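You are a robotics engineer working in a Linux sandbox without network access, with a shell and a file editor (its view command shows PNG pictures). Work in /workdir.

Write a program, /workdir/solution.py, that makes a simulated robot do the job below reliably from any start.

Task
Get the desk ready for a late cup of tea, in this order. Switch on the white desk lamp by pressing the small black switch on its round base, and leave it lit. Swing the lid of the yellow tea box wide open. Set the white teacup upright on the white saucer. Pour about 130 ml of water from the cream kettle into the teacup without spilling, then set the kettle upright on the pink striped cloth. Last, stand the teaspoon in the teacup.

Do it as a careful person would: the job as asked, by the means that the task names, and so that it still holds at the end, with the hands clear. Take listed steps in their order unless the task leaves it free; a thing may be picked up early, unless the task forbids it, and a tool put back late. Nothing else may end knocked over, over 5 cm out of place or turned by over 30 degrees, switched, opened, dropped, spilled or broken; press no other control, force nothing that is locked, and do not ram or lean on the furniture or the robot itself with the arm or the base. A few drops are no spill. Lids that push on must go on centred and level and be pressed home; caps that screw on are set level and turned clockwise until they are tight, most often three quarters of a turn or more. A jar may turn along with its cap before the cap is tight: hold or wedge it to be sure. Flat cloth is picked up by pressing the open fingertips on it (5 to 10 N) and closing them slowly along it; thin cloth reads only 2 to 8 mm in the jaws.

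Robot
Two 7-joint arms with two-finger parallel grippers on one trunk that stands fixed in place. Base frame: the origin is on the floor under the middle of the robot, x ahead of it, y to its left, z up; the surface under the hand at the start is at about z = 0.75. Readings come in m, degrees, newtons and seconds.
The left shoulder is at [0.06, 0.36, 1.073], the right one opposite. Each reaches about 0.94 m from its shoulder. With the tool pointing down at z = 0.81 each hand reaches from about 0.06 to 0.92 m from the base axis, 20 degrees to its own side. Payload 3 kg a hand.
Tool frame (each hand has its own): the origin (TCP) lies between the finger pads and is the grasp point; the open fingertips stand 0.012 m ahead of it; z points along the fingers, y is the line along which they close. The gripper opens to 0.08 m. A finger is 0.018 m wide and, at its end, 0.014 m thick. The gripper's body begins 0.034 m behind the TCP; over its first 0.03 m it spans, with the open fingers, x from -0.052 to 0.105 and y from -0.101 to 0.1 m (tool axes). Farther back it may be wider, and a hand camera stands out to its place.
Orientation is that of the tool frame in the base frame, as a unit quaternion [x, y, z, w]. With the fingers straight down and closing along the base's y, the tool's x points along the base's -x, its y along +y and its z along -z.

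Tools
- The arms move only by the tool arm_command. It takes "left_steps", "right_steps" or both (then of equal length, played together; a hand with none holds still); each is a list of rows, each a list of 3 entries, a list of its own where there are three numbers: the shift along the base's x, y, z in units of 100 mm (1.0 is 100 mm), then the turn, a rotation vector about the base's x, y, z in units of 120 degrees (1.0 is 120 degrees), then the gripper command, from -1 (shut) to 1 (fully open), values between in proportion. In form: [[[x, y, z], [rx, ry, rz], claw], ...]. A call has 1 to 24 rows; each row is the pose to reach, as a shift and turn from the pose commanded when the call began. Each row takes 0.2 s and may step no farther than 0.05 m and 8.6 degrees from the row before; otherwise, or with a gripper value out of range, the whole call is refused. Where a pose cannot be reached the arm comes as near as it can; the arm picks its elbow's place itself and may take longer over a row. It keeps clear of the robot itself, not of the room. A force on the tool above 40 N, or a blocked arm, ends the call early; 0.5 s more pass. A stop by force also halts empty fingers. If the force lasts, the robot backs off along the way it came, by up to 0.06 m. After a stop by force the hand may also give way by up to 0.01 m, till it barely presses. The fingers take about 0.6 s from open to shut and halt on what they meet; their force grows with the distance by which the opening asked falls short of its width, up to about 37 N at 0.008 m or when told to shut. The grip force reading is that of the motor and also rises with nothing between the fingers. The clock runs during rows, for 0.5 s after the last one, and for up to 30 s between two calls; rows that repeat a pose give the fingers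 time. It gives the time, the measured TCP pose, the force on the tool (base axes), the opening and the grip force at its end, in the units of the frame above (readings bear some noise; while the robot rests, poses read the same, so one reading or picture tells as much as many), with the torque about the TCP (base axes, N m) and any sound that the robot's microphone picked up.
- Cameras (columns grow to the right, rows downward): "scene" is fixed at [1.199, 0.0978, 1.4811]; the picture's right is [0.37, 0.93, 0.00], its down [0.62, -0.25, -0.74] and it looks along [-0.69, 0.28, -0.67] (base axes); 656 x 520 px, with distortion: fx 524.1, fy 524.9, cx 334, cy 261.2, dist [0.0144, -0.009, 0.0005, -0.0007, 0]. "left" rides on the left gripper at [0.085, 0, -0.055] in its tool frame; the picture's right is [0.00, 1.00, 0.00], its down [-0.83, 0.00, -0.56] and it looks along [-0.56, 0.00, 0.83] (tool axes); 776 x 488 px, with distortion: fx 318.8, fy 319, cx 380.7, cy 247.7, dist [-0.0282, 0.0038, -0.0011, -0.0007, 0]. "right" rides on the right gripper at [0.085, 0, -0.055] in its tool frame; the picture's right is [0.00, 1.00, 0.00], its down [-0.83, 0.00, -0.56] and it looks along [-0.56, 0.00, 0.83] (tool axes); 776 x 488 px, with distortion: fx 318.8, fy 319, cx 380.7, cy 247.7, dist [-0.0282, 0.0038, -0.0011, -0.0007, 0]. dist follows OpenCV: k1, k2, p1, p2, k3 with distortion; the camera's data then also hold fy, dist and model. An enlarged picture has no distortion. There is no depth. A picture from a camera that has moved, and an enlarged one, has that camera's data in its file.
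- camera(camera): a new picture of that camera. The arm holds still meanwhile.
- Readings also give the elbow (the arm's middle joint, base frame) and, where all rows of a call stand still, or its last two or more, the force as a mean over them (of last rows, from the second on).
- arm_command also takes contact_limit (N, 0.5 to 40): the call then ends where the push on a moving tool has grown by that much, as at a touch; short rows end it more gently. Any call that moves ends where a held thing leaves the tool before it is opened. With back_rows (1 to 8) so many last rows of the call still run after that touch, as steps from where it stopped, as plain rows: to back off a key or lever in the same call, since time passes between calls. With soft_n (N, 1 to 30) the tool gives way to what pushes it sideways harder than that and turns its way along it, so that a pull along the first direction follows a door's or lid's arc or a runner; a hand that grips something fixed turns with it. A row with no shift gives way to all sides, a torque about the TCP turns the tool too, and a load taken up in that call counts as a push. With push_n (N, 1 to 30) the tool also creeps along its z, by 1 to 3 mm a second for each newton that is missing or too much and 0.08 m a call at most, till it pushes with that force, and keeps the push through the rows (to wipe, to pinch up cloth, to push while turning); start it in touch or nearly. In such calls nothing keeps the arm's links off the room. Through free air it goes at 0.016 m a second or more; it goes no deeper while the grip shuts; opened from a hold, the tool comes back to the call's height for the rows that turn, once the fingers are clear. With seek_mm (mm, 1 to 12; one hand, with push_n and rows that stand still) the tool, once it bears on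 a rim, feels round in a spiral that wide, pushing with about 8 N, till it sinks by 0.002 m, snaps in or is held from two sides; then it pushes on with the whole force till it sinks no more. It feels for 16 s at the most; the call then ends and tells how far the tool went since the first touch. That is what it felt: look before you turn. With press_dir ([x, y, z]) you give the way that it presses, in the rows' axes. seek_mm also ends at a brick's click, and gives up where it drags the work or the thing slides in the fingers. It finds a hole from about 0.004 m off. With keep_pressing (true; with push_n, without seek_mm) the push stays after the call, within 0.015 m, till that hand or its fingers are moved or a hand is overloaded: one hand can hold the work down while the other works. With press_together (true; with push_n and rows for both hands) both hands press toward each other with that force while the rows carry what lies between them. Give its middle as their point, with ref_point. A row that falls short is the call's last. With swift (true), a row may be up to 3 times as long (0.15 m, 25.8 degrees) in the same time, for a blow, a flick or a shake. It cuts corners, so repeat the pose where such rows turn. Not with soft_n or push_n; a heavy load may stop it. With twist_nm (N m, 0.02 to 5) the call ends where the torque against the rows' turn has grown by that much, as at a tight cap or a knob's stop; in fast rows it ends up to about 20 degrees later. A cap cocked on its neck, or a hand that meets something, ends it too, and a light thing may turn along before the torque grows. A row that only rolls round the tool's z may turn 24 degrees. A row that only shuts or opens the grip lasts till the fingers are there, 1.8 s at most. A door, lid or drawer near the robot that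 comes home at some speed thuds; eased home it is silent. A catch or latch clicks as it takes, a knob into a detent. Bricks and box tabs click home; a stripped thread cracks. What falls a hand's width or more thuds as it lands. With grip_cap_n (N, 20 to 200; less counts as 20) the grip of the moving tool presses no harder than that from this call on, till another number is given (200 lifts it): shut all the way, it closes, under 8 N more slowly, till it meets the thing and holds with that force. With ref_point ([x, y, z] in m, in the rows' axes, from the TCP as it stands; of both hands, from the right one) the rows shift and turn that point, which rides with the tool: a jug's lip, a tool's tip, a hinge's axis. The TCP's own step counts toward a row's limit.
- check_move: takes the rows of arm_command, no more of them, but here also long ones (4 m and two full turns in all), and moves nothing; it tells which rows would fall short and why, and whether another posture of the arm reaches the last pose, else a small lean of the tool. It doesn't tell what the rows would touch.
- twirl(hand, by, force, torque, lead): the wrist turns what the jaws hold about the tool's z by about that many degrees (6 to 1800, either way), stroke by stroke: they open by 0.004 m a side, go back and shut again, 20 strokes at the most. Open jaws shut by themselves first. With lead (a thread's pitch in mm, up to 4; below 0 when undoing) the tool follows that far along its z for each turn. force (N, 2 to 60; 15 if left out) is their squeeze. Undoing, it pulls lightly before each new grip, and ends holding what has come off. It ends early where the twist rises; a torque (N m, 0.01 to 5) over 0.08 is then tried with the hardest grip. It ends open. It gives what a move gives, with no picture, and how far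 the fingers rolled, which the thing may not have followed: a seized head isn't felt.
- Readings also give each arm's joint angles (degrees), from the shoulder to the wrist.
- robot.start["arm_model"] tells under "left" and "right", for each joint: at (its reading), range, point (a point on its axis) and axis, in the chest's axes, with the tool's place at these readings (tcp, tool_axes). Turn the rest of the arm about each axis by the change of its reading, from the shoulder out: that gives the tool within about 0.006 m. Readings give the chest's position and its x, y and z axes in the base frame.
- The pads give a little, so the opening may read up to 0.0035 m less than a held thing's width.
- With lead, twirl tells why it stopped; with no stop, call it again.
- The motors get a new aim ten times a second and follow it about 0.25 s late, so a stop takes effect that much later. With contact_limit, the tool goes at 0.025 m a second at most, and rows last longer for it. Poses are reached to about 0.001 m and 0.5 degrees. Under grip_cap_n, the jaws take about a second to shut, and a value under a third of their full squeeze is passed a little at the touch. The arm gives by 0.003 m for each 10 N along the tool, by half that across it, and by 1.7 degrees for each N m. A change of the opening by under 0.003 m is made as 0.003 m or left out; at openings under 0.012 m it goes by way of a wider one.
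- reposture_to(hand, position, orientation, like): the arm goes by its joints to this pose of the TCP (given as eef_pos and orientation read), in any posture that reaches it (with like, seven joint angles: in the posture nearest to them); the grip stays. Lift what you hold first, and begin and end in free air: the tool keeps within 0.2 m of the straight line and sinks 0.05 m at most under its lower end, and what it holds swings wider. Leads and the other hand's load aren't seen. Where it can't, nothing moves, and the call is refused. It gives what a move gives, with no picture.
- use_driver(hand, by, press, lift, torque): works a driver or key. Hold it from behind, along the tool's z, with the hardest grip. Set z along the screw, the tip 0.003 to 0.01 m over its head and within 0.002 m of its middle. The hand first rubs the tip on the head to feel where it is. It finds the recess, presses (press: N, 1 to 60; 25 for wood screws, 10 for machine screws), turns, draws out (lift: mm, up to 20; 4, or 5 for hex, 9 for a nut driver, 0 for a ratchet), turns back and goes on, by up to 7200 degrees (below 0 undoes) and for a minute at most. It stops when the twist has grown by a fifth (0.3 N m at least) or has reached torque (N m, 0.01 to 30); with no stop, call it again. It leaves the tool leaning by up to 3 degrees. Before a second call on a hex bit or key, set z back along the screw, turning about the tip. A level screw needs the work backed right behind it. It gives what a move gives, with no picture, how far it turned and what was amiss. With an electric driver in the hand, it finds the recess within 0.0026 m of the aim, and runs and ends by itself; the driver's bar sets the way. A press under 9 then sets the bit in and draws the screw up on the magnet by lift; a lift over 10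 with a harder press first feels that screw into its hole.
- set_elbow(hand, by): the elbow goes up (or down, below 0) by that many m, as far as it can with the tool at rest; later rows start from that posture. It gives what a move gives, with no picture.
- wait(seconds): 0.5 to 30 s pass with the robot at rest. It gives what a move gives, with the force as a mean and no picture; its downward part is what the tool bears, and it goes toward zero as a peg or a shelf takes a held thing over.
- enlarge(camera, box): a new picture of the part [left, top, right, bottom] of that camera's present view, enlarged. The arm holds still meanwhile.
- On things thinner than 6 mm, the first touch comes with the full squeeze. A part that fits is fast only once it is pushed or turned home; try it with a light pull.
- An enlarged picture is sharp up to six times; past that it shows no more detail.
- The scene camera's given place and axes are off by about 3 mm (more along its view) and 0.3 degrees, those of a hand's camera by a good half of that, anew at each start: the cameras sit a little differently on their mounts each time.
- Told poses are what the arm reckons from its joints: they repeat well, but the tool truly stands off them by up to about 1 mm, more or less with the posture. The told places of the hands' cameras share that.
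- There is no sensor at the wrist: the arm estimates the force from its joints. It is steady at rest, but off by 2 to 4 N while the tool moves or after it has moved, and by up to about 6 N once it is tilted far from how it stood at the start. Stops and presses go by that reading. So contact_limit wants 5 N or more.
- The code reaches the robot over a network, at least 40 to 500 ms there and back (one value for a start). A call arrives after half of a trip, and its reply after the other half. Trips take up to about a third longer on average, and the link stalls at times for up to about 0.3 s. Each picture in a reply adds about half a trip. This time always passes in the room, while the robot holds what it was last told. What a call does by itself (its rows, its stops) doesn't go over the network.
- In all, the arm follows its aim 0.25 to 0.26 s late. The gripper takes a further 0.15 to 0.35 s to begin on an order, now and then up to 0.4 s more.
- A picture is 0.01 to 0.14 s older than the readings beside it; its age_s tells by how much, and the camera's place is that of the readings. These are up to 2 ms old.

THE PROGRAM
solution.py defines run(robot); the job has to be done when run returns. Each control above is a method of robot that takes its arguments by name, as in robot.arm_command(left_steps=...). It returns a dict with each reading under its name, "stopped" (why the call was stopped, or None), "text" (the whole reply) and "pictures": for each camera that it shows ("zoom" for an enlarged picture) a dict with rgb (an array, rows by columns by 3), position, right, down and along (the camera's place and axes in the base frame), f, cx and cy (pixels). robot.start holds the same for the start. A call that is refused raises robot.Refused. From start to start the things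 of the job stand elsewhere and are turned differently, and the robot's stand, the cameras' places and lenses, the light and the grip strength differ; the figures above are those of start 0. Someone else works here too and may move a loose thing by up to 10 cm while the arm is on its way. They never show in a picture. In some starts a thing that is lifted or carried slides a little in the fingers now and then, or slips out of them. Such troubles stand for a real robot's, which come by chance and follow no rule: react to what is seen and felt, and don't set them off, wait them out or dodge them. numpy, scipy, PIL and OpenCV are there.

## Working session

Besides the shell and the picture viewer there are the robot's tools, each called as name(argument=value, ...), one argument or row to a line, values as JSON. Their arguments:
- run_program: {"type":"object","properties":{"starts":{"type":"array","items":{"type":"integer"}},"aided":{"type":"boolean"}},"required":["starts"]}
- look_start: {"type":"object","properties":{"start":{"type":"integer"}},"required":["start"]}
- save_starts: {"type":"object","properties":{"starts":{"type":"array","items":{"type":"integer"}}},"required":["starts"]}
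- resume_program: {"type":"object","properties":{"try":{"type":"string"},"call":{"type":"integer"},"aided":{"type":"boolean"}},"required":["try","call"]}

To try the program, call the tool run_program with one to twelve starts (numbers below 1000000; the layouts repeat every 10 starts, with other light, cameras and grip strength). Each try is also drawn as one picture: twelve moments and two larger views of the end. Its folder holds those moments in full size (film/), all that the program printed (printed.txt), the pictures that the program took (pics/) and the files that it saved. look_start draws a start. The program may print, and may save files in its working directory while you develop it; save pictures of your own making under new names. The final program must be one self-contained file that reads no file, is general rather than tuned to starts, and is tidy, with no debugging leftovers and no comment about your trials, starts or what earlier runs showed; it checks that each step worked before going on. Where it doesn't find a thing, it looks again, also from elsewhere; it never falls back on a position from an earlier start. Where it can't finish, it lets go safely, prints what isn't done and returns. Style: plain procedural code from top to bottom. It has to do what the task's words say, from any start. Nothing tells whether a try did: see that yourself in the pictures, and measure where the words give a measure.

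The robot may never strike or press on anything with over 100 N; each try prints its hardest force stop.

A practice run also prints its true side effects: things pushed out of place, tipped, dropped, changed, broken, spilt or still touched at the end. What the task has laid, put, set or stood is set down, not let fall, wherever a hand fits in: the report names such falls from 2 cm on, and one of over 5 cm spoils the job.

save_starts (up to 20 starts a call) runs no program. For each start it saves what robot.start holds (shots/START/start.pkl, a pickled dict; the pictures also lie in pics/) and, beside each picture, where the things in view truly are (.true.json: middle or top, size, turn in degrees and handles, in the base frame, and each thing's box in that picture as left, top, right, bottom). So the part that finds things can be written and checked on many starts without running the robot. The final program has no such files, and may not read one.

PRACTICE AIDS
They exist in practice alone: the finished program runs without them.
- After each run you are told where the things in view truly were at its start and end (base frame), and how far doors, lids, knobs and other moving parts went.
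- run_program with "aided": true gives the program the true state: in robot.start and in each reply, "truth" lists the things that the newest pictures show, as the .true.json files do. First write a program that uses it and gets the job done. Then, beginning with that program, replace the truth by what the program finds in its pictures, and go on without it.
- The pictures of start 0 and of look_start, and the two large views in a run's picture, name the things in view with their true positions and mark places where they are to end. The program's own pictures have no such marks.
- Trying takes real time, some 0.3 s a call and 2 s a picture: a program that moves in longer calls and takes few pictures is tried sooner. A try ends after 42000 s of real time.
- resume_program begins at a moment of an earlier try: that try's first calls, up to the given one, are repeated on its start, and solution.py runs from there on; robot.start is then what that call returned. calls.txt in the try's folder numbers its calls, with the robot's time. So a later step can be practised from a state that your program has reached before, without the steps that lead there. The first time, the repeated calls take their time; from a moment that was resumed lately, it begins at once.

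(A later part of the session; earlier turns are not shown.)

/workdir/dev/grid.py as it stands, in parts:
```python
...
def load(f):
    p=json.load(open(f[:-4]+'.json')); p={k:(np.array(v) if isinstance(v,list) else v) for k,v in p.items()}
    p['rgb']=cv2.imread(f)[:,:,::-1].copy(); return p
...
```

```bash
cd /workdir; cat dev/src/a_core.py dev/src/b_arm.py dev/src/c_things.py
```

```text
"""Get the desk ready for tea: lamp, tea box, cup, pour, kettle, spoon."""
import cv2
import numpy as np
from scipy.optimize import least_squares
from scipy.spatial.transform import Rotation

HANDS = ("left", "right")
UP = np.array([0.0, 0.0, 1.0])
DESK = 0.75

# What the program knows as it runs: the robot, its last readings, the things found.
state = {}


class Failed(Exception):
    """A step could not be done."""


# ---------------------------------------------------------------- geometry

def unit(v):
    v = np.asarray(v, float)
    return v / np.linalg.norm(v, axis=-1, keepdims=True)


def heading(angle):
    return np.array([np.cos(angle), np.sin(angle), 0.0])


def bearing(v):
    return float(np.arctan2(v[1], v[0]))


def wrap(angle):
    return (angle + np.pi) % (2 * np.pi) - np.pi


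def spin(axis, angle):
    return Rotation.from_rotvec(unit(axis) * angle).as_matrix()


def turn_between(first, second):
    return Rotation.from_matrix(second @ np.swapaxes(first, -1, -2)).as_rotvec()


def tool_axes(fingers, closing):
    """The tool's orientation with its z along fingers and its y nearest to closing."""
    z = unit(fingers)
    y = unit(closing - z * (closing @ z))
    return np.column_stack([np.cross(y, z), y, z])


def between(first, second, step=0.02, angle=np.radians(5)):
    """Poses on the straight way from the first pose to the second, the first left out."""
    shift, turn = second[0] - first[0], turn_between(first[1], second[1])
    count = max(1, int(np.ceil(max(np.linalg.norm(shift) / step, np.linalg.norm(turn) / angle))))
    parts = np.arange(1, count + 1) / count
    turns = Rotation.from_rotvec(parts[:, None] * turn).as_matrix()
    return [(first[0] + shift * part, rot @ first[1]) for part, rot in zip(parts, turns)]


def through(poses, step=0.02, angle=np.radians(5)):
    return [pose for a, b in zip(poses, poses[1:]) for pose in between(a, b, step, angle)]


def ring(radius, height, count, centre=(0.0, 0.0)):
    angles = np.arange(count) * 2 * np.pi / count
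    return np.column_stack([centre[0] + radius * np.cos(angles), centre[1] + radius * np.sin(angles),
                            np.full(count, height)])


def placed(points, place, yaw):
    """Points of a thing's own frame, for the thing standing at place and turned by yaw."""
    return np.asarray(points, float) @ spin(UP, yaw).T + [place[0], place[1], DESK]


# ---------------------------------------------------------------- the arms' kinematics and bulk

# Balls that wrap an arm with all joints at zero: link, place from the shoulder, radius.
ARM_BALLS = np.array([
    [0, -0.03, 0, -0.28, 0.115], [0, 0, 0, -0.2, 0.07], [1, 0, 0, -0.12, 0.065], [1, 0, -0.07, 0, 0.065],
    [1, 0, -0.03, -0.03, 0.065], [2, 0, 0.07, 0, 0.065], [2, 0, 0.03, 0.05, 0.062], [2, 0, 0, 0.12, 0.062],
    [2, 0, 0, 0.18, 0.062], [3, 0, 0, 0.24, 0.062], [3, 0.04, 0.03, 0.28, 0.06], [3, 0.0825, 0.055, 0.316, 0.062],
    [4, 0.0825, -0.055, 0.316, 0.062], [4, 0.04, -0.03, 0.35, 0.06], [4, 0, 0, 0.4, 0.062],
    [5, 0, 0, 0.46, 0.06], [5, 0, 0.03, 0.51, 0.055], [5, 0, 0.07, 0.56, 0.04], [5, 0, 0.09, 0.61, 0.036],
    [5, 0, 0.09, 0.655, 0.04], [5, 0, 0.075, 0.7, 0.058], [5, 0, 0.03, 0.7, 0.055],
    [6, 0, -0.005, 0.7, 0.055], [6, -0.045, 0, 0.69, 0.05], [6, -0.088, 0, 0.66, 0.053],
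    [6, -0.088, 0, 0.71, 0.052], [7, -0.088, 0, 0.765, 0.052]])
# Balls that wrap a hand, in the tool frame.
HAND_BALLS = np.array(
    [[0, y, -0.072, 0.034] for y in np.linspace(-0.075, 0.075, 6)]
    + [[0, y, -0.047, 0.017] for y in np.linspace(-0.087, 0.087, 8)]
    + [[0, y, -0.128, 0.037] for y in (-0.062, 0.062)]
    + [[-0.038, y, z, 0.019] for y in (-0.009, 0.009) for z in (-0.052, -0.075)]
    + [[0.092, 0, -0.064, 0.025], [0.055, 0, -0.08, 0.016]])
JOINT_MARGIN = np.radians(7)


def learn_arms(start):
    """Put each arm's model into the base frame with all its joints at zero."""
    chest, axes = np.array(start["chest position"]), np.array(start["chest axes"]).T
    for hand in HANDS:
        model = start["arm_model"][hand]
        rot, shift, points, lines = axes, chest, [], []
        for point, axis, at in zip(np.array(model["point"]), unit(model["axis"]), model["at"]):
            points.append(rot @ point + shift)
            lines.append(rot @ axis)
            back = spin(axis, -np.radians(at))
            rot, shift = rot @ back, shift + rot @ (point - back @ point)
        left, _, right = np.linalg.svd(rot @ np.array(model["tool_axes"]).T)
        cross = np.array([np.cross(np.eye(3), line) for line in lines])
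        state[hand] = {"points": np.array(points), "axes": np.array(lines), "cross": cross,
                       "tcp": rot @ model["tcp"] + shift, "tool": left @ right,
                       "limits": np.radians(model["range"]).T, "opening": 0.08, "load": np.zeros((0, 4))}


def link_frames(hand, joints):
    """For postures (n, 7): how each link is turned (n, 8, 3, 3) and shifted (n, 8, 3)."""
    arm = state[hand]
    sin, cos = np.sin(joints)[..., None, None], np.cos(joints)[..., None, None]
    own = np.eye(3) + sin * arm["cross"] + (1 - cos) * (arm["cross"] @ arm["cross"])
    offset = arm["points"] - (own @ arm["points"][..., None])[..., 0]
    rots, shifts = np.empty((len(joints), 8, 3, 3)), np.zeros((len(joints), 8, 3))
    rots[:, 0] = np.eye(3)
    for i in range(7):
        rots[:, i + 1] = rots[:, i] @ own[:, i]
        shifts[:, i + 1] = shifts[:, i] + (rots[:, i] @ offset[:, i, :, None])[..., 0]
    return rots, shifts


def tool_pose(hand, joints):
    rots, shifts = link_frames(hand, joints[None])
    return rots[0, 7] @ state[hand]["tcp"] + shifts[0, 7], rots[0, 7] @ state[hand]["tool"]


def step_towards(hand, joints, places, axes, most=0.35):
    """One least-norm step of each posture towards its pose; also gives how far off it was."""
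    arm = state[hand]
    rots, shifts = link_frames(hand, joints)
    tcp, tool = rots[:, 7] @ arm["tcp"] + shifts[:, 7], rots[:, 7] @ arm["tool"]
    lines = (rots[:, :7] @ arm["axes"][..., None])[..., 0]
    points = (rots[:, :7] @ arm["points"][..., None])[..., 0] + shifts[:, :7]
    effect = np.concatenate([np.cross(lines, tcp[:, None] - points), 0.3 * lines], axis=2)
    error = np.concatenate([places - tcp, 0.3 * turn_between(tool, axes)], axis=1)
    normal = np.swapaxes(effect, 1, 2) @ effect + 1e-4 * np.eye(6)
    step = (effect @ np.linalg.solve(normal, error[..., None]))[..., 0]
    step /= np.maximum(1, np.abs(step).max(axis=1, keepdims=True) / most)
    return joints + step, np.linalg.norm(error, axis=1)


def limit_room(hand, joints):
    low, high = state[hand]["limits"]
    return np.minimum(joints - low, high - joints).min(axis=-1)


def postures(hand, poses, seeds=40):
    """Postures that reach these poses, and for each the number of its pose."""
    low, high = state[hand]["limits"]
    which = np.repeat(np.arange(len(poses)), seeds)
    places, axes = (np.array([pose[i] for pose in poses])[which] for i in (0, 1))
    joints = state["random"].uniform(0.8 * low + 0.2 * high, 0.2 * low + 0.8 * high, (len(which), 7))
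    joints[::seeds] = posture(hand)
    for _ in range(36):
        joints, error = step_towards(hand, joints, places, axes)
        joints = np.clip(joints, low + JOINT_MARGIN, high - JOINT_MARGIN)
    good = error < 5e-4
    return joints[good], which[good]


def follow(hand, joints, ways):
    """The postures (n, m, 7) that the arm takes along n ways of poses, and which ways it can go."""
    places, axes = (np.array([[pose[i] for pose in way] for way in ways]) for i in (0, 1))
    track, able = [joints], np.ones(len(joints), bool)
    for k in range(places.shape[1] - 1):
        shift, turn = places[:, k + 1] - places[:, k], turn_between(axes[:, k], axes[:, k + 1])
        count = int(max(np.linalg.norm(shift, axis=1).max() / 0.025, np.linalg.norm(turn, axis=1).max() / 0.12)) + 1
        for part in np.arange(1, count + 1) / count:
            alive = np.flatnonzero(able)
            if len(alive) == 0:
                break
            aim = (places[alive, k] + part * shift[alive],
                   Rotation.from_rotvec(part * turn[alive]).as_matrix() @ axes[alive, k])
            reached = joints[alive]
            for _ in range(3):
                reached, error = step_towards(hand, reached, *aim)
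            able[alive] = ((error < 1e-3) & (np.abs(reached - joints[alive]).max(axis=1) < 0.4)
                           & (limit_room(hand, reached) > 0.5 * JOINT_MARGIN))
            joints = joints.copy()
            joints[alive] = reached
            track.append(joints)
    return np.stack(track, axis=1), able


def tool_balls(opening):
    fingers = [[0, side * (opening / 2 + out), z, r] for side in (-1, 1)
               for out, z, r in ((0.007, 0.002, 0.011), (0.017, -0.02, 0.013))]
    return np.vstack([HAND_BALLS, fingers])


def arm_balls(hand, joints, opening=None, load=None):
    """Centres (n, m, 3) and radii of the balls round the arm, its hand and what that holds."""
    arm = state[hand]
    own = tool_balls(arm["opening"] if opening is None else opening)
    load = arm["load"] if load is None else load
    own = np.concatenate([np.broadcast_to(part, (len(joints), *part.shape[-2:])) for part in (own, load)], axis=1)
    rots, shifts = link_frames(hand, joints)
    link = ARM_BALLS[:, 0].astype(int)
    centres = (rots[:, link] @ (ARM_BALLS[:, 1:4] + arm["points"][0])[..., None])[..., 0] + shifts[:, link]
    on_tool = (own[..., :3] @ arm["tool"].T + arm["tcp"]) @ np.swapaxes(rots[:, 7], 1, 2) + shifts[:, 7, None]
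    return np.concatenate([centres, on_tool], axis=1), np.r_[ARM_BALLS[:, 4], own[0, :, 3]]


def cylinder_gap(points, foot, top, radius):
    length = np.linalg.norm(top - foot)
    offset = points - foot
    along = offset @ ((top - foot) / length)
    aside = np.sqrt(np.maximum(np.einsum("...i,...i", offset, offset) - along ** 2, 0)) - radius
    beyond = np.maximum(-along, along - length)
    return np.hypot(np.maximum(aside, 0), np.maximum(beyond, 0)) + np.minimum(np.maximum(aside, beyond), 0)


def ball_gap(first, first_radii, second, second_radii):
    squares = ((first ** 2).sum(-1)[..., None] + (second ** 2).sum(-1)[..., None, :]
               - 2 * first @ np.swapaxes(second, -1, -2))
    return (np.sqrt(np.maximum(squares, 0)) - first_radii[:, None] - second_radii).min(axis=(-1, -2))


def room(hand, joints, touching=(), gone=(), floor=0.04, opening=None, load=None, alone=False):
    """The least gap, for each posture, between the arm and the things, the desk and the robot.

    The hand and its load may touch the things named in touching; those in gone are not there.
    Fingers and load keep floor over the desk, or may touch it with None. With alone, the other
    arm is left out.
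    """
    shape = joints.shape[:-1]
    joints = joints.reshape(-1, 7)
    if len(joints) > 600:
        own_loads = load is not None and load.ndim == 3
        return np.concatenate([
            room(hand, joints[i:i + 600], touching, gone, floor, opening, load[i:i + 600] if own_loads else load, alone)
            for i in range(0, len(joints), 600)]).reshape(shape)
    centres, radii = arm_balls(hand, joints, opening, load)
    wrist, fingers = len(ARM_BALLS), len(ARM_BALLS) + len(HAND_BALLS)
    height = centres[..., 2] - radii - DESK
    gap = np.minimum(height[:, 9:wrist].min(axis=1) - 0.03, height[:, wrist:fingers].min(axis=1) + 0.005)
    if floor is not None:
        gap = np.minimum(gap, height[:, wrist:].min(axis=1) - floor + 0.015)
    least, most = centres.min(axis=0) - radii[:, None] - 0.05, centres.max(axis=0) + radii[:, None] + 0.05
    for name, cylinders in obstacles().items():
        for foot, top, radius in () if name in gone else cylinders:
            near = ((most > np.minimum(foot, top) - radius) & (least < np.maximum(foot, top) + radius)).all(axis=1)
            near[:9] = False
            near[wrist:] &= name not in touching
            if near.any():
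                gap = np.minimum(gap, (cylinder_gap(centres[:, near], foot, top, radius) - radii[near]).min(axis=1))
    gap = np.minimum(gap, ball_gap(centres[:, 20:], radii[20:], centres[:, :9], radii[:9]) - 0.015)
    gap = np.minimum(gap, ball_gap(centres[:, wrist:], radii[wrist:], centres[:, 9:18], radii[9:18]) + 0.01)
    theirs, their_radii = arm_balls(other_hand(hand), posture(other_hand(hand))[None])
    part = slice(0, 6 if alone else None)
    gap = np.minimum(gap, ball_gap(centres[:, 9:], radii[9:], theirs[:, part], their_radii[part]) - 0.02)
    return gap.reshape(shape)


def other_hand(hand):
    return HANDS[1 - HANDS.index(hand)]


def joint_line(first, second):
    count = max(2, int(np.ceil(np.abs(second - first).max() / np.radians(2.5))) + 1)
    return np.linspace(first, second, count)


def find_route(hand, goal, margin=0.03):
    """Postures from the present one to the goal, with clear straight joint moves between them."""
    begin = posture(hand)
    ends = np.array([begin, goal])
    end_room = np.minimum(room(hand, ends) - 0.002, margin)

    def clear(first, second):
        line = joint_line(first, second)
        away = np.abs(line[:, None] - ends).max(axis=2)
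        needed = np.minimum(margin, (end_room + 0.06 * away).min(axis=1))
        return bool((room(hand, line) >= needed).all())

    route = [begin, goal] if clear(begin, goal) else None
    low, high = state[hand]["limits"]
    trees = [[(begin, None)], [(goal, None)]]
    for attempt in range(3000):
        if route:
            break
        near, far = trees[attempt % 2], trees[1 - attempt % 2]
        aim = state["random"].uniform(low + JOINT_MARGIN, high - JOINT_MARGIN)
        if attempt % 4 < 2:
            aim = 0.6 * (begin + state["random"].uniform() * (goal - begin)) + 0.4 * aim
        parent = min(near, key=lambda node: np.abs(node[0] - aim).sum())
        aim = parent[0] + (aim - parent[0]) * min(1, state["random"].uniform(0.2, 1) / np.abs(aim - parent[0]).max())
        if not clear(parent[0], aim):
            continue
        near.append((aim, parent))
        partner = min(far, key=lambda node: np.abs(node[0] - aim).sum())
        if clear(aim, partner[0]):
            route = branch(near[-1])[::-1] + branch(partner)
            route = route[::-1] if attempt % 2 else route
    if not route:
        return None
    for _ in range(4):
        route = route[:1] + [q for a, b in zip(route, route[1:]) for q in ((a + b) / 2, b)]
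        short, i = route[:1], 0
        while i < len(route) - 1:
            i = next((j for j in range(len(route) - 1, i + 1, -1) if clear(route[i], route[j])), i + 1)
            short.append(route[i])
        route = short[::-1]
    return route


def branch(node):
    chain = []
    while node:
        chain.append(node[0])
        node = node[1]
    return chain


# ---------------------------------------------------------------- planning

# A plan is a dict: the hand, its first and its latest posture, its latest pose, its legs by
# name, the ease of its tightest spot (1 is ample, 0 is touching) and its cost.

def worth(plan):
    return plan["ease"] - plan["cost"]


def ease_of(hand, track, gap):
    """How far a run of postures keeps from things, from joint limits and from a stretched arm."""
    limits = limit_room(hand, track).min(axis=-1) / np.radians(22)
    stretch = (track[..., 3].min(axis=-1) - np.radians(30)) / np.radians(25)
    return np.minimum(np.minimum(limits, stretch), np.minimum(gap / 0.025, 1))


def best_plans(plans, count):
    """The best of the plans, leaving out those that are all but the same as a better one."""
    kept = {}
    for plan in sorted(plans, key=worth, reverse=True):
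        key = (plan["hand"], *np.round(np.r_[plan["first"], plan["joints"]] / 0.35))
        kept.setdefault(key, plan)
    return list(kept.values())[:count]


def open_plans(choices, hands=HANDS, count=150, seeds=16, **checks):
    """Plans that begin at one of the choices: dicts with a pose, a cost and what else is to be kept."""
    plans = []
    for hand in hands:
        joints, which = postures(hand, [choice["pose"] for choice in choices], seeds)
        if len(joints) == 0:
            continue
        ease = ease_of(hand, joints[:, None], room(hand, joints, **checks))
        far = 0.015 * np.abs(joints - posture(hand)).sum(axis=1) + 0.15 * np.maximum(0, np.abs(joints[:, 1]) - 1)
        plans += [dict(choices[i], hand=hand, first=q, joints=q, ease=e, cost=choices[i].get("cost", 0) + c)
                  for q, i, e, c in zip(joints, which, ease, far) if e > 0]
    return best_plans(plans, count)


def plan_from_here(hand, **kept):
    return [dict(kept, hand=hand, first=posture(hand), joints=posture(hand), pose=pose_of(hand), ease=1.0, cost=0.0)]


def extend(plans, leg, options, count=60, **checks):
    """Add a leg to the plans. options(plan) lists dicts with a way of poses, a cost and what is to be kept."""
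    longer = []
    for hand in HANDS:
        pairs = [(plan, option) for plan in plans if plan["hand"] == hand for option in options(plan)]
        if not pairs:
            continue
        track, able = follow(hand, np.array([plan["joints"] for plan, _ in pairs]),
                             [[plan["pose"], *option["way"]] for plan, option in pairs])
        if not able.any():
            continue
        pairs, track = [pair for pair, good in zip(pairs, able) if good], track[able]
        settings = dict(checks)
        if callable(settings.get("load")):
            settings["load"] = np.repeat([checks["load"](plan) for plan, _ in pairs], track.shape[1] - 1, axis=0)
        ease = ease_of(hand, track[:, 1:], room(hand, track[:, 1:], **settings).min(axis=1))
        effort = 0.01 * np.abs(np.diff(track, axis=1)).sum(axis=(1, 2))
        longer += [{**plan, **option, leg: option["way"], "pose": option["way"][-1], "joints": run[-1],
                    "ease": min(plan["ease"], e), "cost": plan["cost"] + option.get("cost", 0) + c}
                   for (plan, option), run, e, c in zip(pairs, track, ease, effort) if e > 0]
    return best_plans(longer, count)


# ---------------------------------------------------------------- moving

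def note(reply):
    if "left_eef_pos" in reply:
        state["readings"] = reply
    return reply


def reading(hand, name):
    return np.array(state["readings"][hand + "_" + name], float)


def posture(hand):
    return np.radians(reading(hand, "joint angles"))


def pose_of(hand):
    return reading(hand, "eef_pos"), Rotation.from_quat(reading(hand, "orientation")).as_matrix()


def play(hand, poses, **options):
    """Take the tool through these poses, one row each. Gives the reason if it was stopped."""
    claw = float(np.clip(state[hand]["opening"] / 0.04 - 1, -1, 1))
    for first in range(0, len(poses), 24):
        place, axes = pose_of(hand)
        rows = [[(10 * (p - place)).tolist(), (np.degrees(turn_between(axes, r)) / 120).tolist(), claw]
                for p, r in poses[first:first + 24]]
        stopped = note(state["robot"].arm_command(**{hand + "_steps": rows}, **options))["stopped"]
        if stopped:
            return stopped
    return None


def glide(hand, *poses, step=0.02, angle=np.radians(5), rest=1, **options):
    """Go straight from pose to pose. Gives the reason if it was stopped."""
    way = through([pose_of(hand), *poses], step, angle)
    return play(hand, way + way[-1:] * rest, **options)


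def move(hand, *poses, **options):
    """Like glide, for a way that has to be free."""
    stopped = glide(hand, *poses, **options)
    place, axes = pose_of(hand)
    if stopped or np.linalg.norm(place - poses[-1][0]) > 0.012 or np.linalg.norm(turn_between(axes, poses[-1][1])) > 0.09:
        raise Failed(f"the {hand} hand did not get where it should ({stopped or 'out of reach'})")


def set_jaws(hand, opening, rows=4, **options):
    state[hand]["opening"] = opening
    play(hand, [pose_of(hand)] * rows, **options)
    return float(reading(hand, "width"))


def swing(hand, goal, depth=0):
    """One straight joint move, halved where the robot finds it too wide."""
    place, axes = tool_pose(hand, goal)
    try:
        reply = note(state["robot"].reposture_to(hand=hand, position=place.tolist(), like=np.degrees(goal).tolist(),
                                                 orientation=Rotation.from_matrix(axes).as_quat().tolist()))
    except state["robot"].Refused as refusal:
        if depth == 3:
            raise Failed(f"the {hand} arm could not change its posture ({refusal})")
        swing(hand, (posture(hand) + goal) / 2, depth + 1)
        swing(hand, goal, depth + 1)
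        return
    if reply["stopped"]:
        raise Failed(f"the {hand} arm was stopped on its way ({reply['stopped']})")


def travel(hand, goal):
    """Take the arm through free air to a posture."""
    route = find_route(hand, goal) or find_route(hand, goal, 0.012)
    if not route:
        raise Failed(f"no free way for the {hand} arm")
    for first, second in zip(route, route[1:]):
        pieces = int(np.ceil(np.abs(second - first).max() / np.radians(70)))
        for joints in np.linspace(first, second, pieces + 1)[1:]:
            swing(hand, joints)


# ---------------------------------------------------------------- the things' shapes

# Each in its own frame: z up from the desk, x towards the handle, the spoon's bowl, the box's
# opening edge or the lamp's shade. Cylinders are given by their two ends and their radius.
BULK = {
    "kettle": [((0, 0, 0), (0, 0, 0.06), 0.079), ((0, 0, 0.06), (0, 0, 0.12), 0.074),
               ((0, 0, 0.12), (0, 0, 0.165), 0.069), ((0, 0, 0.165), (0, 0, 0.206), 0.064),
               ((-0.06, 0, 0.17), (-0.06, 0, 0.199), 0.022), ((-0.015, 0, 0.2), (-0.015, 0, 0.229), 0.014),
               ((0.06, 0, 0.181), (0.125, 0, 0.181), 0.013), ((0.129, 0, 0.04), (0.124, 0, 0.18), 0.014),
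               ((0.07, 0, 0.04), (0.125, 0, 0.05), 0.014), ((0.053, -0.092, 0.01), (0.053, -0.092, 0.028), 0.02)],
    "cup": [((0, 0, 0), (0, 0, 0.069), 0.044), ((0.056, 0, 0.01), (0.056, 0, 0.062), 0.014)],
    "saucer": [((0, 0, 0), (0, 0, 0.021), 0.076)],
    "box": [((0, y, 0), (0, y, 0.051), 0.039) for y in (-0.022, 0.022)],
    "lid": [((-0.045, y, 0.05), (-0.045, y, 0.112), 0.022) for y in (-0.03, 0, 0.03)],
    "lamp base": [((0, 0, 0), (0, 0, 0.025), 0.087)],
    "lamp": [((0, 0, 0), (0, 0, 0.06), 0.022), ((0, 0, 0.04), (-0.047, 0, 0.28), 0.026),
             ((-0.055, 0, 0.26), (0.18, 0, 0.41), 0.026), ((0.175, 0, 0.455), (0.2, 0, 0.38), 0.04),
             ((0.203, 0, 0.385), (0.226, 0, 0.32), 0.078)],
}
TRUNK = [(np.array([-0.05, 0, 0.6]), np.array([-0.05, 0, 1.9]), 0.06)]


def obstacles():
    """The cylinders, in the base frame, of all that stands about and is not in a hand."""
    things = dict(state["things"])
    things["lamp base"] = things.get("lamp")
    things["lid"] = things.get("box") if state.get("lid open") else None
    cylinders = {"trunk": TRUNK}
    for name, shape in BULK.items():
        if things.get(name) is not None and name != state.get("carried"):
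            place, yaw = things[name]
            cylinders[name] = [(*placed([foot, top], place, yaw), radius) for foot, top, radius in shape]
    return cylinders
```

```bash
cd /workdir; cat dev/k0.py dev/truth.py dev/off.py dev/exp.sh dev/grid.py
```

```text
# ---- kettle geometry (dev)
SPOUT=np.array([-0.079,0,0.196]); TOE=np.array([-0.078,0,0.0]); CARRY=np.radians(48)
KETTLE_BALLS=np.array([[*p,0.011] for p in ring(0.068,0.01,22)]+[[*p,0.012] for p in ring(0.05,0.19,12)]
    +[[0,0,0.072,0.073],[0,0,0.105,0.07],[0,0,0.14,0.066],[-0.068,0,0.188,0.011],[-0.015,0,0.216,0.013],[0.053,-0.092,0.02,0.02]]
    +[[0.127,0,z,0.015] for z in (0.05,0.08,0.11,0.14,0.17)]+[[0.1,0,0.04,0.014]])
def kettle_at(place,point,yaw,tilt):
    axes=spin(UP,yaw)@spin([0,1,0],-tilt)
    return place-axes@point,axes
def joined(outer,inner): return outer[0]+outer[1]@inner[0],outer[1]@inner[1]
def inverse(pose): return -pose[1].T@pose[0],pose[1].T
def held_balls(balls,grip):
    return np.column_stack([(balls[:,:3]-grip[0])@grip[1],balls[:,3]])
def backed(pose,d): return pose[0]-pose[1][:,2]*d,pose[1]
GZ=0.14
def kettle_grips():
    bar=unit([-0.055,0,1]); out=[]
    for side in (1,-1):
        for pitch,skew in ((0,20),(15,23),(30,26)):
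            level=side*np.array([0,1.0,0])*np.cos(np.radians(skew))-np.cross([0,1,0],bar)*np.sin(np.radians(skew))
            fingers=level*np.cos(np.radians(pitch))-bar*np.sin(np.radians(pitch))
            axes=tool_axes(fingers,np.cross(level,bar))
            out.append(dict(grip=(np.array([0.125-0.055*(GZ-0.14),0,GZ])-0.003*fingers,axes),cost=0.005*pitch,tag=(side,pitch)))
    return out
def pour_pose(cup,yaw,tilt,low=0.02):
    return kettle_at(np.r_[cup,DESK]+heading(yaw)*0.018+UP*max(0.196*np.cos(tilt)+low,0.09),SPOUT,yaw,tilt)
def plan_kettle(hands=HANDS):
    place,yaw=state['things']['kettle']; cup=state['things']['cup'][0]; cloth=state['things']['cloth'][0]
    home=kettle_at(np.r_[place,DESK],np.zeros(3),yaw,0); toe=home[0]+home[1]@TOE
    load=lambda p:held_balls(KETTLE_BALLS,p['grip'])
    plans=open_plans([dict(g,pose=backed(joined(home,g['grip']),0.06)) for g in kettle_grips()],hands=hands,seeds=60,opening=0.045,alone=True,touching=('kettle',))
    pass
    plans=extend(plans,'in',lambda p:[dict(way=[joined(home,p['grip'])])],touching=('kettle',),opening=0.045,alone=True)
    plans=extend(plans,'rock',lambda p:[dict(way=[joined(kettle_at(toe,TOE,yaw,t),p['grip']) for t in np.linspace(0,CARRY,6)[1:]]+[joined(kettle_at(toe+UP*0.085,TOE,yaw,CARRY),p['grip'])])],gone=('kettle',),floor=None,opening=0.026,alone=True)
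    def carry(grip,a,b,ya,turn):
        return [joined(kettle_at(a+(b-a)*s,TOE,ya+turn*s,CARRY),grip) for s in np.linspace(0,1,7)[1:]]
    def over(p):
        out=[]
        for turn in np.radians(np.arange(-200,201,20)):
            k=pour_pose(cup,yaw+turn,CARRY,0.085)
            out.append(dict(way=carry(p['grip'],toe+UP*0.085,k[0]+k[1]@TOE,yaw,turn),pour_yaw=yaw+turn,pour_toe=k[0]+k[1]@TOE,cost=0.05*abs(turn)))
        return out
    plans=extend(plans,'over',over,count=400,gone=('kettle',),load=load,opening=0.026,alone=True)
    pts=placed(ring(0.035,0.06,8),cup,0)
    def clear_view(p):
        cen,rad=arm_balls(p['hand'],p['joints'][None],0.026,load(p)); return in_sight(state['eye'][None],pts,cen[0],rad)[0]>0.01
    plans=[p for p in plans if clear_view(p)]
    plans=extend(plans,'pour',lambda p:[dict(way=[joined(pour_pose(cup,p['pour_yaw'],t,0.045),p['grip']) for t in np.radians([48,55,65,75,85,65,48])]+[p['pose']])],gone=('kettle',),load=load,floor=None,opening=0.026,alone=True)
    def rest(p):
        out=[]
        for turn in np.radians(np.arange(-150,151,25)):
            y=p['pour_yaw']+turn; t=np.r_[cloth,DESK+0.008]-heading(y)*0.078
            out.append(dict(way=carry(p['grip'],p['pour_toe'],t+UP*0.077,p['pour_yaw'],turn),rest_yaw=y,rest_toe=t,cost=0.05*abs(turn)))
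        return out
    plans=extend(plans,'rest',rest,gone=('kettle',),load=load,opening=0.026,alone=True)
    plans=extend(plans,'land',lambda p:[dict(way=[joined(kettle_at(p['rest_toe'],TOE,p['rest_yaw'],t),p['grip']) for t in np.linspace(CARRY,0,6)])],gone=('kettle',),load=load,floor=None,opening=0.026,alone=True)
    plans=extend(plans,'out',lambda p:[dict(way=[backed(p['pose'],0.06)])],gone=('kettle',),opening=0.045,alone=True)
    for p in plans[:3]: print(p['hand'],p['tag'],'ease %.2f cost %.2f'%(p['ease'],p['cost']),np.degrees([yaw,p['pour_yaw'],p['rest_yaw']]).round(),np.degrees(p['first']).round())
    return plans
def in_sight(eyes,points,centres,radii):
    """least gap between the sight lines and the balls"""
    ray=points[None]-eyes[:,None]; L=np.linalg.norm(ray,axis=-1); d=ray/L[...,None]
    off=centres[None,None]-eyes[:,None,None]
    t=np.clip((off*d[:,:,None]).sum(-1),0,L[...,None])
    return (np.linalg.norm(off-t[...,None]*d[:,:,None],axis=-1)-radii).min(axis=(1,2))
def views(C,pts,h,ds=(0.25,0.33,0.42),els=(42,52,62),score=lambda az,el,d:0):
    cen,rad=arm_balls(h,posture(h)[None]); ch=[]
    for d in ds:
      for el in els:
        for az in np.radians(np.arange(0,360,15)):
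            eye=C+d*(heading(az)*np.cos(np.radians(el))+UP*np.sin(np.radians(el)))
            if in_sight(eye[None],pts,cen[0],rad)[0]<0.003: continue
            for dn in (UP,heading(az+np.pi/2),-heading(az+np.pi/2)): ch.append(dict(pose=view_pose(eye,C+UP*0.03,dn),cost=d+score(az,el,d),v=(np.degrees(az),el,d)))
    return ch

# ---- dev only
import time
TR={}
_note=note
def note(reply):
    for t in reply.get('truth',[]) or []: TR[t['name']]=t
    return _note(reply)
def true_things(T=None):
    T=T or TR; out={}
    def f(n,name,off):
        if n in T:
            a=np.radians(T[n]['yaw']); out[name]=((np.array(T[n]['centre'])-off*heading(a))[:2],a)
    f('kettle','kettle',0.031); f('teacup','cup',0.013); f('saucer','saucer',0); f('teaspoon','spoon',0)
    if 'dish cloth' in T: out['cloth']=(np.array(T['dish cloth']['centre'][:2]),0.0)
    l=T.get('tea box lid')
    if l:
        fr=-unit(np.cross(l['axis'],UP)); a=bearing(fr); out['box']=((np.array(l['pivot'])+0.030*fr)[:2],a)
        if 'tea box' in T: out['box']=(np.array(T['tea box']['centre'][:2]),a)
    if 'desk lamp switch' in T and l:
        if 'lampyaw' not in state: state['lampyaw']=np.round(a/(np.pi/4))*(np.pi/4)-np.radians(55)
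        ya=state['lampyaw']; sw=np.array(T['desk lamp switch']['centre']); out['switch']=(sw[:2],0.0)
        out['lamp']=((sw-0.055*heading(ya+np.radians(58)))[:2],ya)
    return out
def begin(robot):
    state.update(robot=robot,random=np.random.default_rng(0),things={}); note(robot.start)
    learn_arms(robot.start if 'arm_model' in robot.start else ARMS); state['things'].update(true_things())
    for h in HANDS: state[h]['opening']=float(reading(h,'width'))
def snap(cam='scene'):
    return note(state['robot'].camera(camera=cam))['pictures'][cam]
def weigh(h,tag=''):
    r=note(state['robot'].wait(seconds=1.0)); print(tag,'F',r[h+'_mean force'],'T',r[h+'_torque'],'w',r[h+'_width'],'gf',r[h+'_grasp_force'],'t',r['clock'])
def view_pose(eye,target,xdir):
    al=unit(np.asarray(target)-eye); dn=np.asarray(xdir,float); dn=unit(dn-al*(dn@al)); rt=np.cross(dn,al)
    Cw=np.column_stack([rt,dn,al]); a=unit([-0.5625,0,0.8268]); Ct=np.column_stack([[0,1,0],np.cross(a,[0,1,0]),a])
    R=Cw@Ct.T
    return np.asarray(eye)-R@np.array([0.085,0,-0.055]),R
def goto(h,ways,**kw):
    plans=open_plans([dict(pose=w[0],i=i) for i,w in enumerate(ways)],hands=(h,),seeds=60)
    if len(ways[0])>1: plans=extend(plans,'leg',lambda p:[dict(way=ways[p['i']][1:])],**kw)
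    if not plans: raise Failed('no way')
    p=plans[0]; print('goto',h,'ease %.2f'%p['ease'],p['i'],np.degrees(p['first']).round())
    travel(h,p['first']); return p['i']
def pz(cam,pic,P,rad):
    d=np.asarray(P,float)-pic['position']; z=d@pic['along']; c=np.array([pic['cx']+pic['f']*(d@pic['right'])/z,pic['cy']+pic['f']*(d@pic['down'])/z]); s=pic['f']*rad/z
    H,W=pic['rgb'].shape[:2]
    box=[int(max(0,c[0]-s)),int(max(0,c[1]-s)),int(min(W,c[0]+s)),int(min(H,c[1]+s))]
    return note(state['robot'].enlarge(camera=cam,box=box))['pictures']['zoom']
ARMS={'arm_model': {'left': {'at': [32.52, -4.5, 4.87, 114.24, 0.42, 70.22, 37.25], 'range': [[-164.0, 164.0], [-99.0, 99.0], [-164.0, 164.0], [6.0, 174.0], [-164.0, 164.0], [-33.0, 179.0], [-209.0, 119.0]], 'point': [[0.06, 0.36, 0.0], [0.06, 0.36, 0.0], [0.0391, 0.3733, 0.315], [0.1044, 0.3234, 0.3215], [0.414, 0.0873, 0.2693], [0.414, 0.0873, 0.2693], [0.4841, 0.034, 0.1623]], 'axis': [[0.0, 0.0, -1.0], [0.5376, 0.8432, 0.0], [0.0661, -0.0421, -0.9969], [0.607, 0.7947, 0.0067], [-0.7493, 0.5695, 0.338], [0.605, 0.7962, -0.0003], [-0.0002, 0.0005, 1.0]], 'slides': [False, False, False, False, False, False, False], 'tcp': [0.4841, 0.034, 0.0623], 'tool_axes': [[-1.0, -0.0003, -0.0002], [-0.0003, 1.0, -0.0005], [0.0002, -0.0005, -1.0]]}, 'right': {'at': [1.83, -35.05, 1.13, 150.73, 0.98, 64.26, 2.54], 'range': [[-164.0, 164.0], [-99.0, 99.0], [-164.0, 164.0], [6.0, 174.0], [-164.0, 164.0], [-33.0, 179.0], [-209.0, 119.0]], 'point': [[0.06, -0.36, 0.0], [0.06, -0.36, 0.0], [-0.1214, -0.3658, 0.2587], [-0.0539, -0.362, 0.3061], [0.3275, -0.3447, 0.214], [0.3275, -0.3447, 0.214], [0.4155, -0.3407, 0.1071]], 'axis': [[0.0, 0.0, 1.0], [-0.0319, 0.9995, 0.0], [-0.574, -0.0183, 0.8187], [-0.048, 0.9988, -0.0113], [0.9004, 0.0384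, -0.4334], [-0.0406, 0.9992, 0.0041], [0.0008, 0.0042, -1.0]], 'slides': [False, False, False, False, False, False, False], 'tcp': [0.4156, -0.3403, 0.0071], 'tool_axes': [[-1.0, 0.0037, -0.0008], [0.0037, 1.0, 0.0042], [0.0008, 0.0042, -1.0]]}}, 'chest position': [0.0, -0.0001, 1.073], 'chest axes': [[1.0, 0.0, 0.0], [0.0, 1.0, 0.0], [0.0, 0.0, 1.0]]}
import sys,pickle,json,glob
for f in sorted(glob.glob('/workdir/dev/src/[a-y]_*.py')): exec(compile(open(f).read(),f,'exec'))
exec(open('/workdir/dev/truth.py').read())
np.set_printoptions(precision=3,suppress=True,linewidth=200)
class Refused(Exception): pass
class Fake:
    Refused=Refused
    def __init__(s,i):
        s.start=pickle.load(open(f'/workdir/shots/{i}/start.pkl','rb')); s.start['truth']=[t for c in ('scene','left','right') for t in json.load(open(f'/workdir/shots/{i}/pics/000_{c}.true.json'))['things']]
def load_start(i):
    state.clear(); TR.clear(); r=Fake(i); begin(r); return r
#!/bin/bash
# exp.sh experiment.py : solution.py = sources (without main) + dev helpers + experiment
cd /workdir; cat $(ls dev/src/[a-y]_*.py) dev/truth.py "$@" > solution.py; python3 -m py_compile solution.py
import cv2,json,numpy as np
def load(f):
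    p=json.load(open(f[:-4]+'.json')); p={k:(np.array(v) if isinstance(v,list) else v) for k,v in p.items()}
    p['rgb']=cv2.imread(f)[:,:,::-1].copy(); return p
def project(pic,P):
    d=np.asarray(P,float)-pic['position']
    x=d@pic['right']/(d@pic['along']); y=d@pic['down']/(d@pic['along'])
    if pic.get('dist') is not None:
        k1,k2,p1,p2,k3=pic['dist']; r2=x*x+y*y; s=1+k1*r2+k2*r2*r2+k3*r2**3
        x,y=x*s+2*p1*x*y+p2*(r2+2*x*x), y*s+p1*(r2+2*y*y)+2*p2*x*y
    return np.stack([pic['cx']+pic['f']*x,pic['cy']+pic.get('fy',pic['f'])*y],-1)
def rect(pic,o,u,v,ur,vr,res,step):
    us=np.arange(ur[0],ur[1],res); vs=np.arange(vr[1],vr[0],-res)
    P=np.asarray(o)+us[None,:,None]*np.asarray(u,float)+vs[:,None,None]*np.asarray(v,float)
    q=project(pic,P).astype(np.float32)
    im=cv2.remap(pic['rgb'][:,:,::-1].copy(),q[...,0],q[...,1],cv2.INTER_LINEAR)
    ov=im.copy()
    for a in np.arange(np.ceil(ur[0]/step)*step,ur[1],step):
        x=int(round((a-ur[0])/res)); cv2.line(ov,(x,0),(x,len(vs)),(0,0,255),1); cv2.putText(im,'%d'%round(a*1000),(x+2,len(vs)-4),0,0.35,(0,255,255),1); cv2.putText(ov,'%d'%round(a*1000),(x+2,len(vs)-4),0,0.35,(0,255,255),1)
    for a in np.arange(np.ceil(vr[0]/step)*step,vr[1],step):
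        y=int(round((vr[1]-a)/res)); cv2.line(ov,(0,y),(len(us),y),(0,0,255),1); cv2.putText(im,'%d'%round(a*1000),(2,y-2),0,0.35,(0,255,255),1); cv2.putText(ov,'%d'%round(a*1000),(2,y-2),0,0.35,(0,255,255),1)
    return cv2.addWeighted(im,0.65,ov,0.35,0)
```

```bash
cd /workdir; cat dev/e8.py dev/e10.py dev/e11.py dev/e12.py dev/e13.py; cat shots/0/pics/000_scene.true.json | python3 -c "
import json,sys
d=json.load(sys.stdin)
for t in d['things']: print(t)
print([k for k in d])"; ls runs
```

```text
def bt(tag=''):
    snap('right'); t=TR['tea box lid']; b=TR['tea box']; print(tag,'lid',t['now'],'box',b['centre'],b['yaw'],b['tilt'],'F',reading('left','force'))
def run(robot):
    begin(robot); h='left'
    c,yaw=state['things']['box']; c=np.r_[c,DESK]; f=heading(yaw); v=np.cross(UP,f)
    goto('right',[[view_pose(c+v*0.26+f*0.02+UP*0.10,c+f*0.02+UP*0.06,UP)]])
    al=np.radians(30); zt=-UP*np.cos(al)-f*np.sin(al); R=tool_axes(zt,v); print(R)
    fw=R[:,0]*np.sign(R[:,0]@-f)
    corner=zt*0.011+fw*0.008
    P=lambda x,z:(c+f*x+UP*z-corner,R)
    set_jaws(h,0.0)
    goto(h,[[P(0.05,0.12),P(0.04,0.04),P(0,0.08),P(-0.05,0.09)]],touching=('box',),low=True)
    move(h,P(0.042,0.039),step=0.01); bt('at')
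    for x,z in ((0.031,0.039),(0.029,0.039),(0.029,0.046),(0.029,0.052),(0.024,0.058),(0.015,0.068),(0.0,0.083),(-0.015,0.088),(-0.03,0.088),(-0.042,0.085),(-0.02,0.095),(0.03,0.12)):
        glide(h,P(x,z),step=0.003); bt((x,z)); pz('right',robot.camera(camera='right')['pictures']['right'],c+UP*0.07,0.05)
def ct(tag=''):
    snap('scene'); t=TR['teacup']; print(tag,'cup',t['centre'],t['yaw'],t['tilt'],t['foot_top_z'],{k:v for k,v in t.items() if k not in('centre','yaw','tilt','foot_top_z','name','size','handles','box')})
def kt(tag=''):
    t=TR['kettle']; print(tag,'      kettle',{k:v for k,v in t.items() if k not in('name','size','box')})
def cup_on_saucer():
    c,yaw=state['things']['cup']; c=np.r_[c,DESK]; s=np.r_[state['things']['saucer'][0],DESK]
    ch=[]
    for a in np.radians(np.arange(60,301,30))+yaw:
      for sg in (1,-1):
        r=heading(a); R=tool_axes(-UP-0.15*r,r*sg); o=r*0.0405+UP*0.053
        ch.append(dict(pose=(c+o+UP*0.07,R),w=[(c+o,R),(c+o+UP*0.04,R),(s+o+UP*0.04,R),(s+o+UP*0.006,R),(s+o+UP*0.08,R)]))
    plans=extend(open_plans(ch,opening=0.03),'leg',lambda p:[dict(way=p['w'])],touching=('cup','saucer'),floor=None,opening=0.03)
    p=plans[0]; h=p['hand']; w=p['w']; set_jaws(h,0.03); travel(h,p['first'])
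    move(h,w[0],step=0.01); ct('at'); print(set_jaws(h,0)); weigh(h); ct('shut')
    move(h,w[1],step=0.01); weigh(h); ct('up')
    move(h,w[2],step=0.015)
    move(h,(w[3][0]+UP*0.01,w[3][1]),step=0.01)
    print(glide(h,(w[3][0]-UP*0.006,w[3][1]),step=0.002,contact_limit=6)); print(pose_of(h)[0]-w[3][0]); ct('down')
    set_jaws(h,0.03); move(h,w[4]); ct('done'); state['things'].update(true_things()); return h
def park(h):
    goto(h,[[(np.array([0.3,0.5 if h=='left' else -0.5,1.15]),tool_axes(-UP,np.array([0,1.0,0])))]])
def run(robot):
    begin(robot); park(cup_on_saucer())
    p=plan_kettle()[0]; h=p['hand']; o=other_hand(h); cup=state['things']['cup'][0]; C=np.r_[cup,DESK+0.05]
    set_jaws(h,0.05); travel(h,p['first']); move(h,p['in'][0],step=0.01); set_jaws(h,0); weigh(h,'shut')
    move(h,*p['rock'],step=0.01,angle=0.03); weigh(h,'lifted'); snap(); kt()
    state['carried']='kettle'; state[h]['load']=held_balls(KETTLE_BALLS,p['grip'])
    move(h,*p['over'],step=0.012,angle=0.05); weigh(h,'over'); snap(); kt()
    y=p['pour_yaw']; side=np.sign(p['pose'][1][:,2]@heading(y+np.pi/2))
    ch=[]
    for az in (90,110,130,150):
        for d,el in ((0.22,40),(0.27,40),(0.22,50)):
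            eye=C+d*(heading(y+side*np.radians(az))*np.cos(np.radians(el))+UP*np.sin(np.radians(el)))
            for dn in (UP,-UP,heading(y),-heading(y)): ch.append(dict(pose=view_pose(eye,C+UP*0.03,dn),cost=0.002*(az-90)))
    v=open_plans(ch,hands=(o,))[0]; print(v['ease'],v['pose']); travel(o,v['first'])
    print('PLAN',h,repr(y),repr(p['grip']),p['tag'])
    for t in (40,45,48):
        move(h,joined(pour_pose(cup,y,np.radians(t),0.03),p['grip']),step=0.005,angle=0.02); weigh(h,t); pic=snap(o); kt(); pz(o,pic,C+UP*0.04,0.08)
def kt(tag=''):
    t=TR['kettle']; print(tag,'      kettle',{k:v for k,v in t.items() if k not in('name','size','box','foot_top_z')},{k:v for k,v in TR['teacup'].items() if k not in('name','size','box','handles','foot_top_z','centre','yaw','tilt')})
def run(robot):
    begin(robot); state['eye']=np.array(snap()['position']); state['things'].update(true_things()); state['lid open']=True
    p=plan_kettle()[0]; h=p['hand']; o=other_hand(h); cup=state['things']['cup'][0]; C=np.r_[cup,DESK+0.05]
    set_jaws(h,0.045); travel(h,p['first']); move(h,p['in'][0],step=0.01); set_jaws(h,0); weigh(h,'shut'); snap(h)
    for w in p['rock']:
        move(h,w,step=0.01,angle=0.03); weigh(h,'rock'); snap(); kt()
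    state['carried']='kettle'; state[h]['load']=held_balls(KETTLE_BALLS,p['grip'])
    move(h,*p['over'],step=0.012,angle=0.05); weigh(h,'over'); snap(); kt()
    y=p['pour_yaw']; g=p['grip']
    print('PLAN',h,repr(y),p['tag'],cup)
    move(h,joined(pour_pose(cup,y,np.radians(52),0.04),g),step=0.005,angle=0.02)
    ch=views(C,placed(ring(0.03,0.06,6),cup,0),h,els=(45,55)); ch=[c for c in ch if c['pose'][1][2,0]>0.3]
    v=open_plans(ch,hands=(o,),seeds=6)
    print([(np.round(p['v'],2),round(float(p['ease']),2)) for p in v[:5]])
    travel(o,v[0]['first'])
    for t in (55,):
        move(h,joined(pour_pose(cup,y,np.radians(t),0.04),g),step=0.005,angle=0.02); weigh(h,t); pic=snap(o); kt(); pz(o,pic,C+UP*0.04,0.08); pz('scene',snap(),C+UP*0.04,0.08)
def kt(tag=''):
    t=TR['kettle']; print(tag,'kettle',{k:v for k,v in t.items() if k not in('name','size','box','foot_top_z','handles')},{k:v for k,v in TR['teacup'].items() if k not in('name','size','box','handles','foot_top_z','centre','yaw','tilt')})
def run(robot):
    begin(robot); h='right'; o='left'
    g=[g for g in kettle_grips() if g['tag']==(-1,0)][0]['grip']
    cup=np.array([0.5687,-0.290]); C=np.r_[cup,DESK+0.05]; y=np.radians(-120); state[h]['opening']=0
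    sp=snap(); lp=snap(o)
    for t in (60,64,67,68,69,70,71,71,72,72,73,73):
        glide(h,joined(pour_pose(cup,y,np.radians(t),0.03),g),step=0.005,angle=0.01); r=state['readings']
        pz('scene',sp,C+UP*0.03,0.085); pz(o,lp,C,0.07); kt((t,r['clock'],r['right_force'],r['right_torque'],[l for l in r['text'].split('\n') if 'ound' in l]))
    glide(h,joined(pour_pose(cup,y,np.radians(58),0.03),g),step=0.01,angle=0.05); weigh(h)
    pz('scene',sp,C+UP*0.03,0.085); pz(o,lp,C,0.07); kt()
def run(robot):
    begin(robot); sw=np.r_[state['things']['switch'][0],DESK+0.025]; lamp,ly=state['things']['lamp']
    ch=[]
    for lean in (0,15,30,45):
        for a in np.radians(np.arange(0,360,30)):
          for sg in (1,-1):
            f=-UP*np.cos(np.radians(lean))+heading(a)*np.sin(np.radians(lean)); R=tool_axes(f,sg*heading(a+np.pi/2))
            tip=f*0.012+(R[:,0]*0.007*-np.sign(R[2,0]) if lean else 0)
            ch.append(dict(pose=(sw-tip-f*0.08,R),at=(sw-tip+UP*0.004,R),cost=0.005*lean,tag=(lean,a,sg)))
    plans=extend(open_plans(ch,opening=0,seeds=8),'in',lambda p:[dict(way=[p['at']])],touching=('lamp base',),floor=None,opening=0)
    p=plans[0]; h=p['hand']; print(h,p['tag'],p['ease'],p['cost']); set_jaws(h,0); travel(h,p['first']); snap(h); sp=snap(); pz('scene',sp,sw,0.04)
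    move(h,p['at'],step=0.015); weigh(h)
    for lim in (8,16,28):
        print(glide(h,(p['at'][0]-UP*0.018,p['at'][1]),step=0.002,contact_limit=lim)); snap(); r=state['readings']
        print(lim,pose_of(h)[0]-p['at'][0],r[h+'_force'],[l for l in r['text'].split('\n') if ':' not in l or 'ound' in l],TR['desk lamp switch']['now'],[k for k in r if not k.startswith(('left','right'))])
        move(h,p['at']); r=state['readings']; snap(); print('   up',[l for l in r['text'].split('\n') if ':' not in l or 'ound' in l],TR['desk lamp switch']['now'])
    move(h,p['pose'][0:2] if False else (p['at'][0]-p['at'][1][:,2]*0.08,p['at'][1])); snap(h)
    # spoon into the cup where it stands
    c,yaw=state['things']['spoon']; s=heading(yaw); c=np.r_[c,DESK]; sp=snap(); pz('scene',sp,c,0.09)
    o='right' if c[1]<0 else 'left'
    for el,d in ((90,0.18),(25,0.25)):
        ch=[dict(pose=view_pose(c+d*(sg*np.cross(UP,s)*np.cos(np.radians(el))+UP*np.sin(np.radians(el))),c,dn)) for sg in (1,-1) for dn in (UP+0.01*s,np.cross(UP,s)+0.01*UP,-np.cross(UP,s)+0.01*UP,s,-s)]
        v=open_plans(ch,hands=(o,)); 
        if v: travel(o,v[0]['first']); pz(o,snap(o),c,0.085)
    print(TR['teaspoon'])
{'name': 'desk lamp switch', 'centre': [0.749, 0.585, 0.772], 'handles': [[0.749, 0.585, 0.775]], 'moves': 'slides', 'axis': [0.0, 0.0, -1.0], 'now': -0.0, 'shut_open': [0.0, 0.002], 'box': [490, 330, 500, 338]}
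{'name': 'tea box lid', 'centre': [0.544, 0.445, 0.8], 'handles': [[0.523, 0.424, 0.8]], 'moves': 'turns', 'axis': [-0.71, 0.71, 0.0], 'pivot': [0.566, 0.467, 0.8], 'now': -0.0, 'shut_open': [0.0, 115.0], 'box': [349, 250, 397, 289]}
{'name': 'teacup', 'centre': [0.436, 0.391, 0.781], 'size': [0.112, 0.086, 0.062], 'yaw': 140.0, 'tilt': 0, 'foot_top_z': [0.75, 0.812], 'handles': [[0.396, 0.425, 0.79]], 'box': [303, 226, 347, 271]}
{'name': 'saucer', 'centre': [0.608, 0.269, 0.76], 'size': [0.15, 0.148, 0.02], 'yaw': -45.0, 'tilt': 0, 'foot_top_z': [0.75, 0.77], 'box': [256, 299, 341, 364]}
{'name': 'kettle', 'centre': [0.373, 0.168, 0.848], 'size': [0.219, 0.156, 0.196], 'yaw': 121.0, 'tilt': 0, 'foot_top_z': [0.75, 0.946], 'handles': [[0.325, 0.248, 0.863]], 'box': [146, 173, 249, 305]}
{'name': 'dish cloth', 'centre': [0.643, 0.007, 0.753], 'corners': [[0.751, 0.007, 0.752], [0.645, 0.111, 0.751], [0.535, 0.008, 0.751], [0.644, -0.097, 0.751]], 'top_z': 0.765, 'own_corners': [[0.535, 0.008, 0.751], [0.539, 0.002, 0.753], [0.542, 0.006, 0.754], [0.543, 0.011, 0.756]], 'lies_open': 0.27, 'box': [80, 350, 217, 459]}
{'name': 'teaspoon', 'centre': [0.779, 0.176, 0.757], 'size': [0.14, 0.029, 0.014], 'yaw': 59.0, 'tilt': 0, 'foot_top_z': [0.75, 0.764], 'handles': [[0.769, 0.159, 0.757]], 'box': [233, 425, 323, 445]}
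{'name': 'kettle lid', 'centre': [0.387, 0.143, 0.949], 'handles': [[0.396, 0.13, 0.972]], 'moves': 'turns', 'axis': [-0.86, -0.52, 0.0], 'pivot': [0.358, 0.193, 0.949], 'now': -0.0, 'shut_open': [0.0, 82.0], 'box': [150, 176, 218, 216]}
{'name': 'kettle switch', 'centre': [0.444, 0.238, 0.772], 'handles': [[0.446, 0.243, 0.776]], 'moves': 'turns', 'axis': [-0.87, 0.49, 0.0], 'pivot': [0.425, 0.204, 0.772], 'now': -0.0, 'shut_open': [0.0, 14.0], 'box': [239, 269, 265, 280]}
{'name': 'tea box', 'centre': [0.544, 0.445, 0.774], 'size': [0.092, 0.06, 0.049], 'yaw': -45.0, 'tilt': 0, 'foot_top_z': [0.75, 0.799], 'box': [350, 259, 397, 308]}
['time_s', 'things']
002_start0
003_start0
004_start0
005_start2
006_start2
007_start2
008_start2
009_start2
010_start2
011_start0
012_start2
013_start0
014_start2
015_start2
016_start2
017_start2
018_start2
019_start2
020_start2
021_start2
022_start2
023_start3
```

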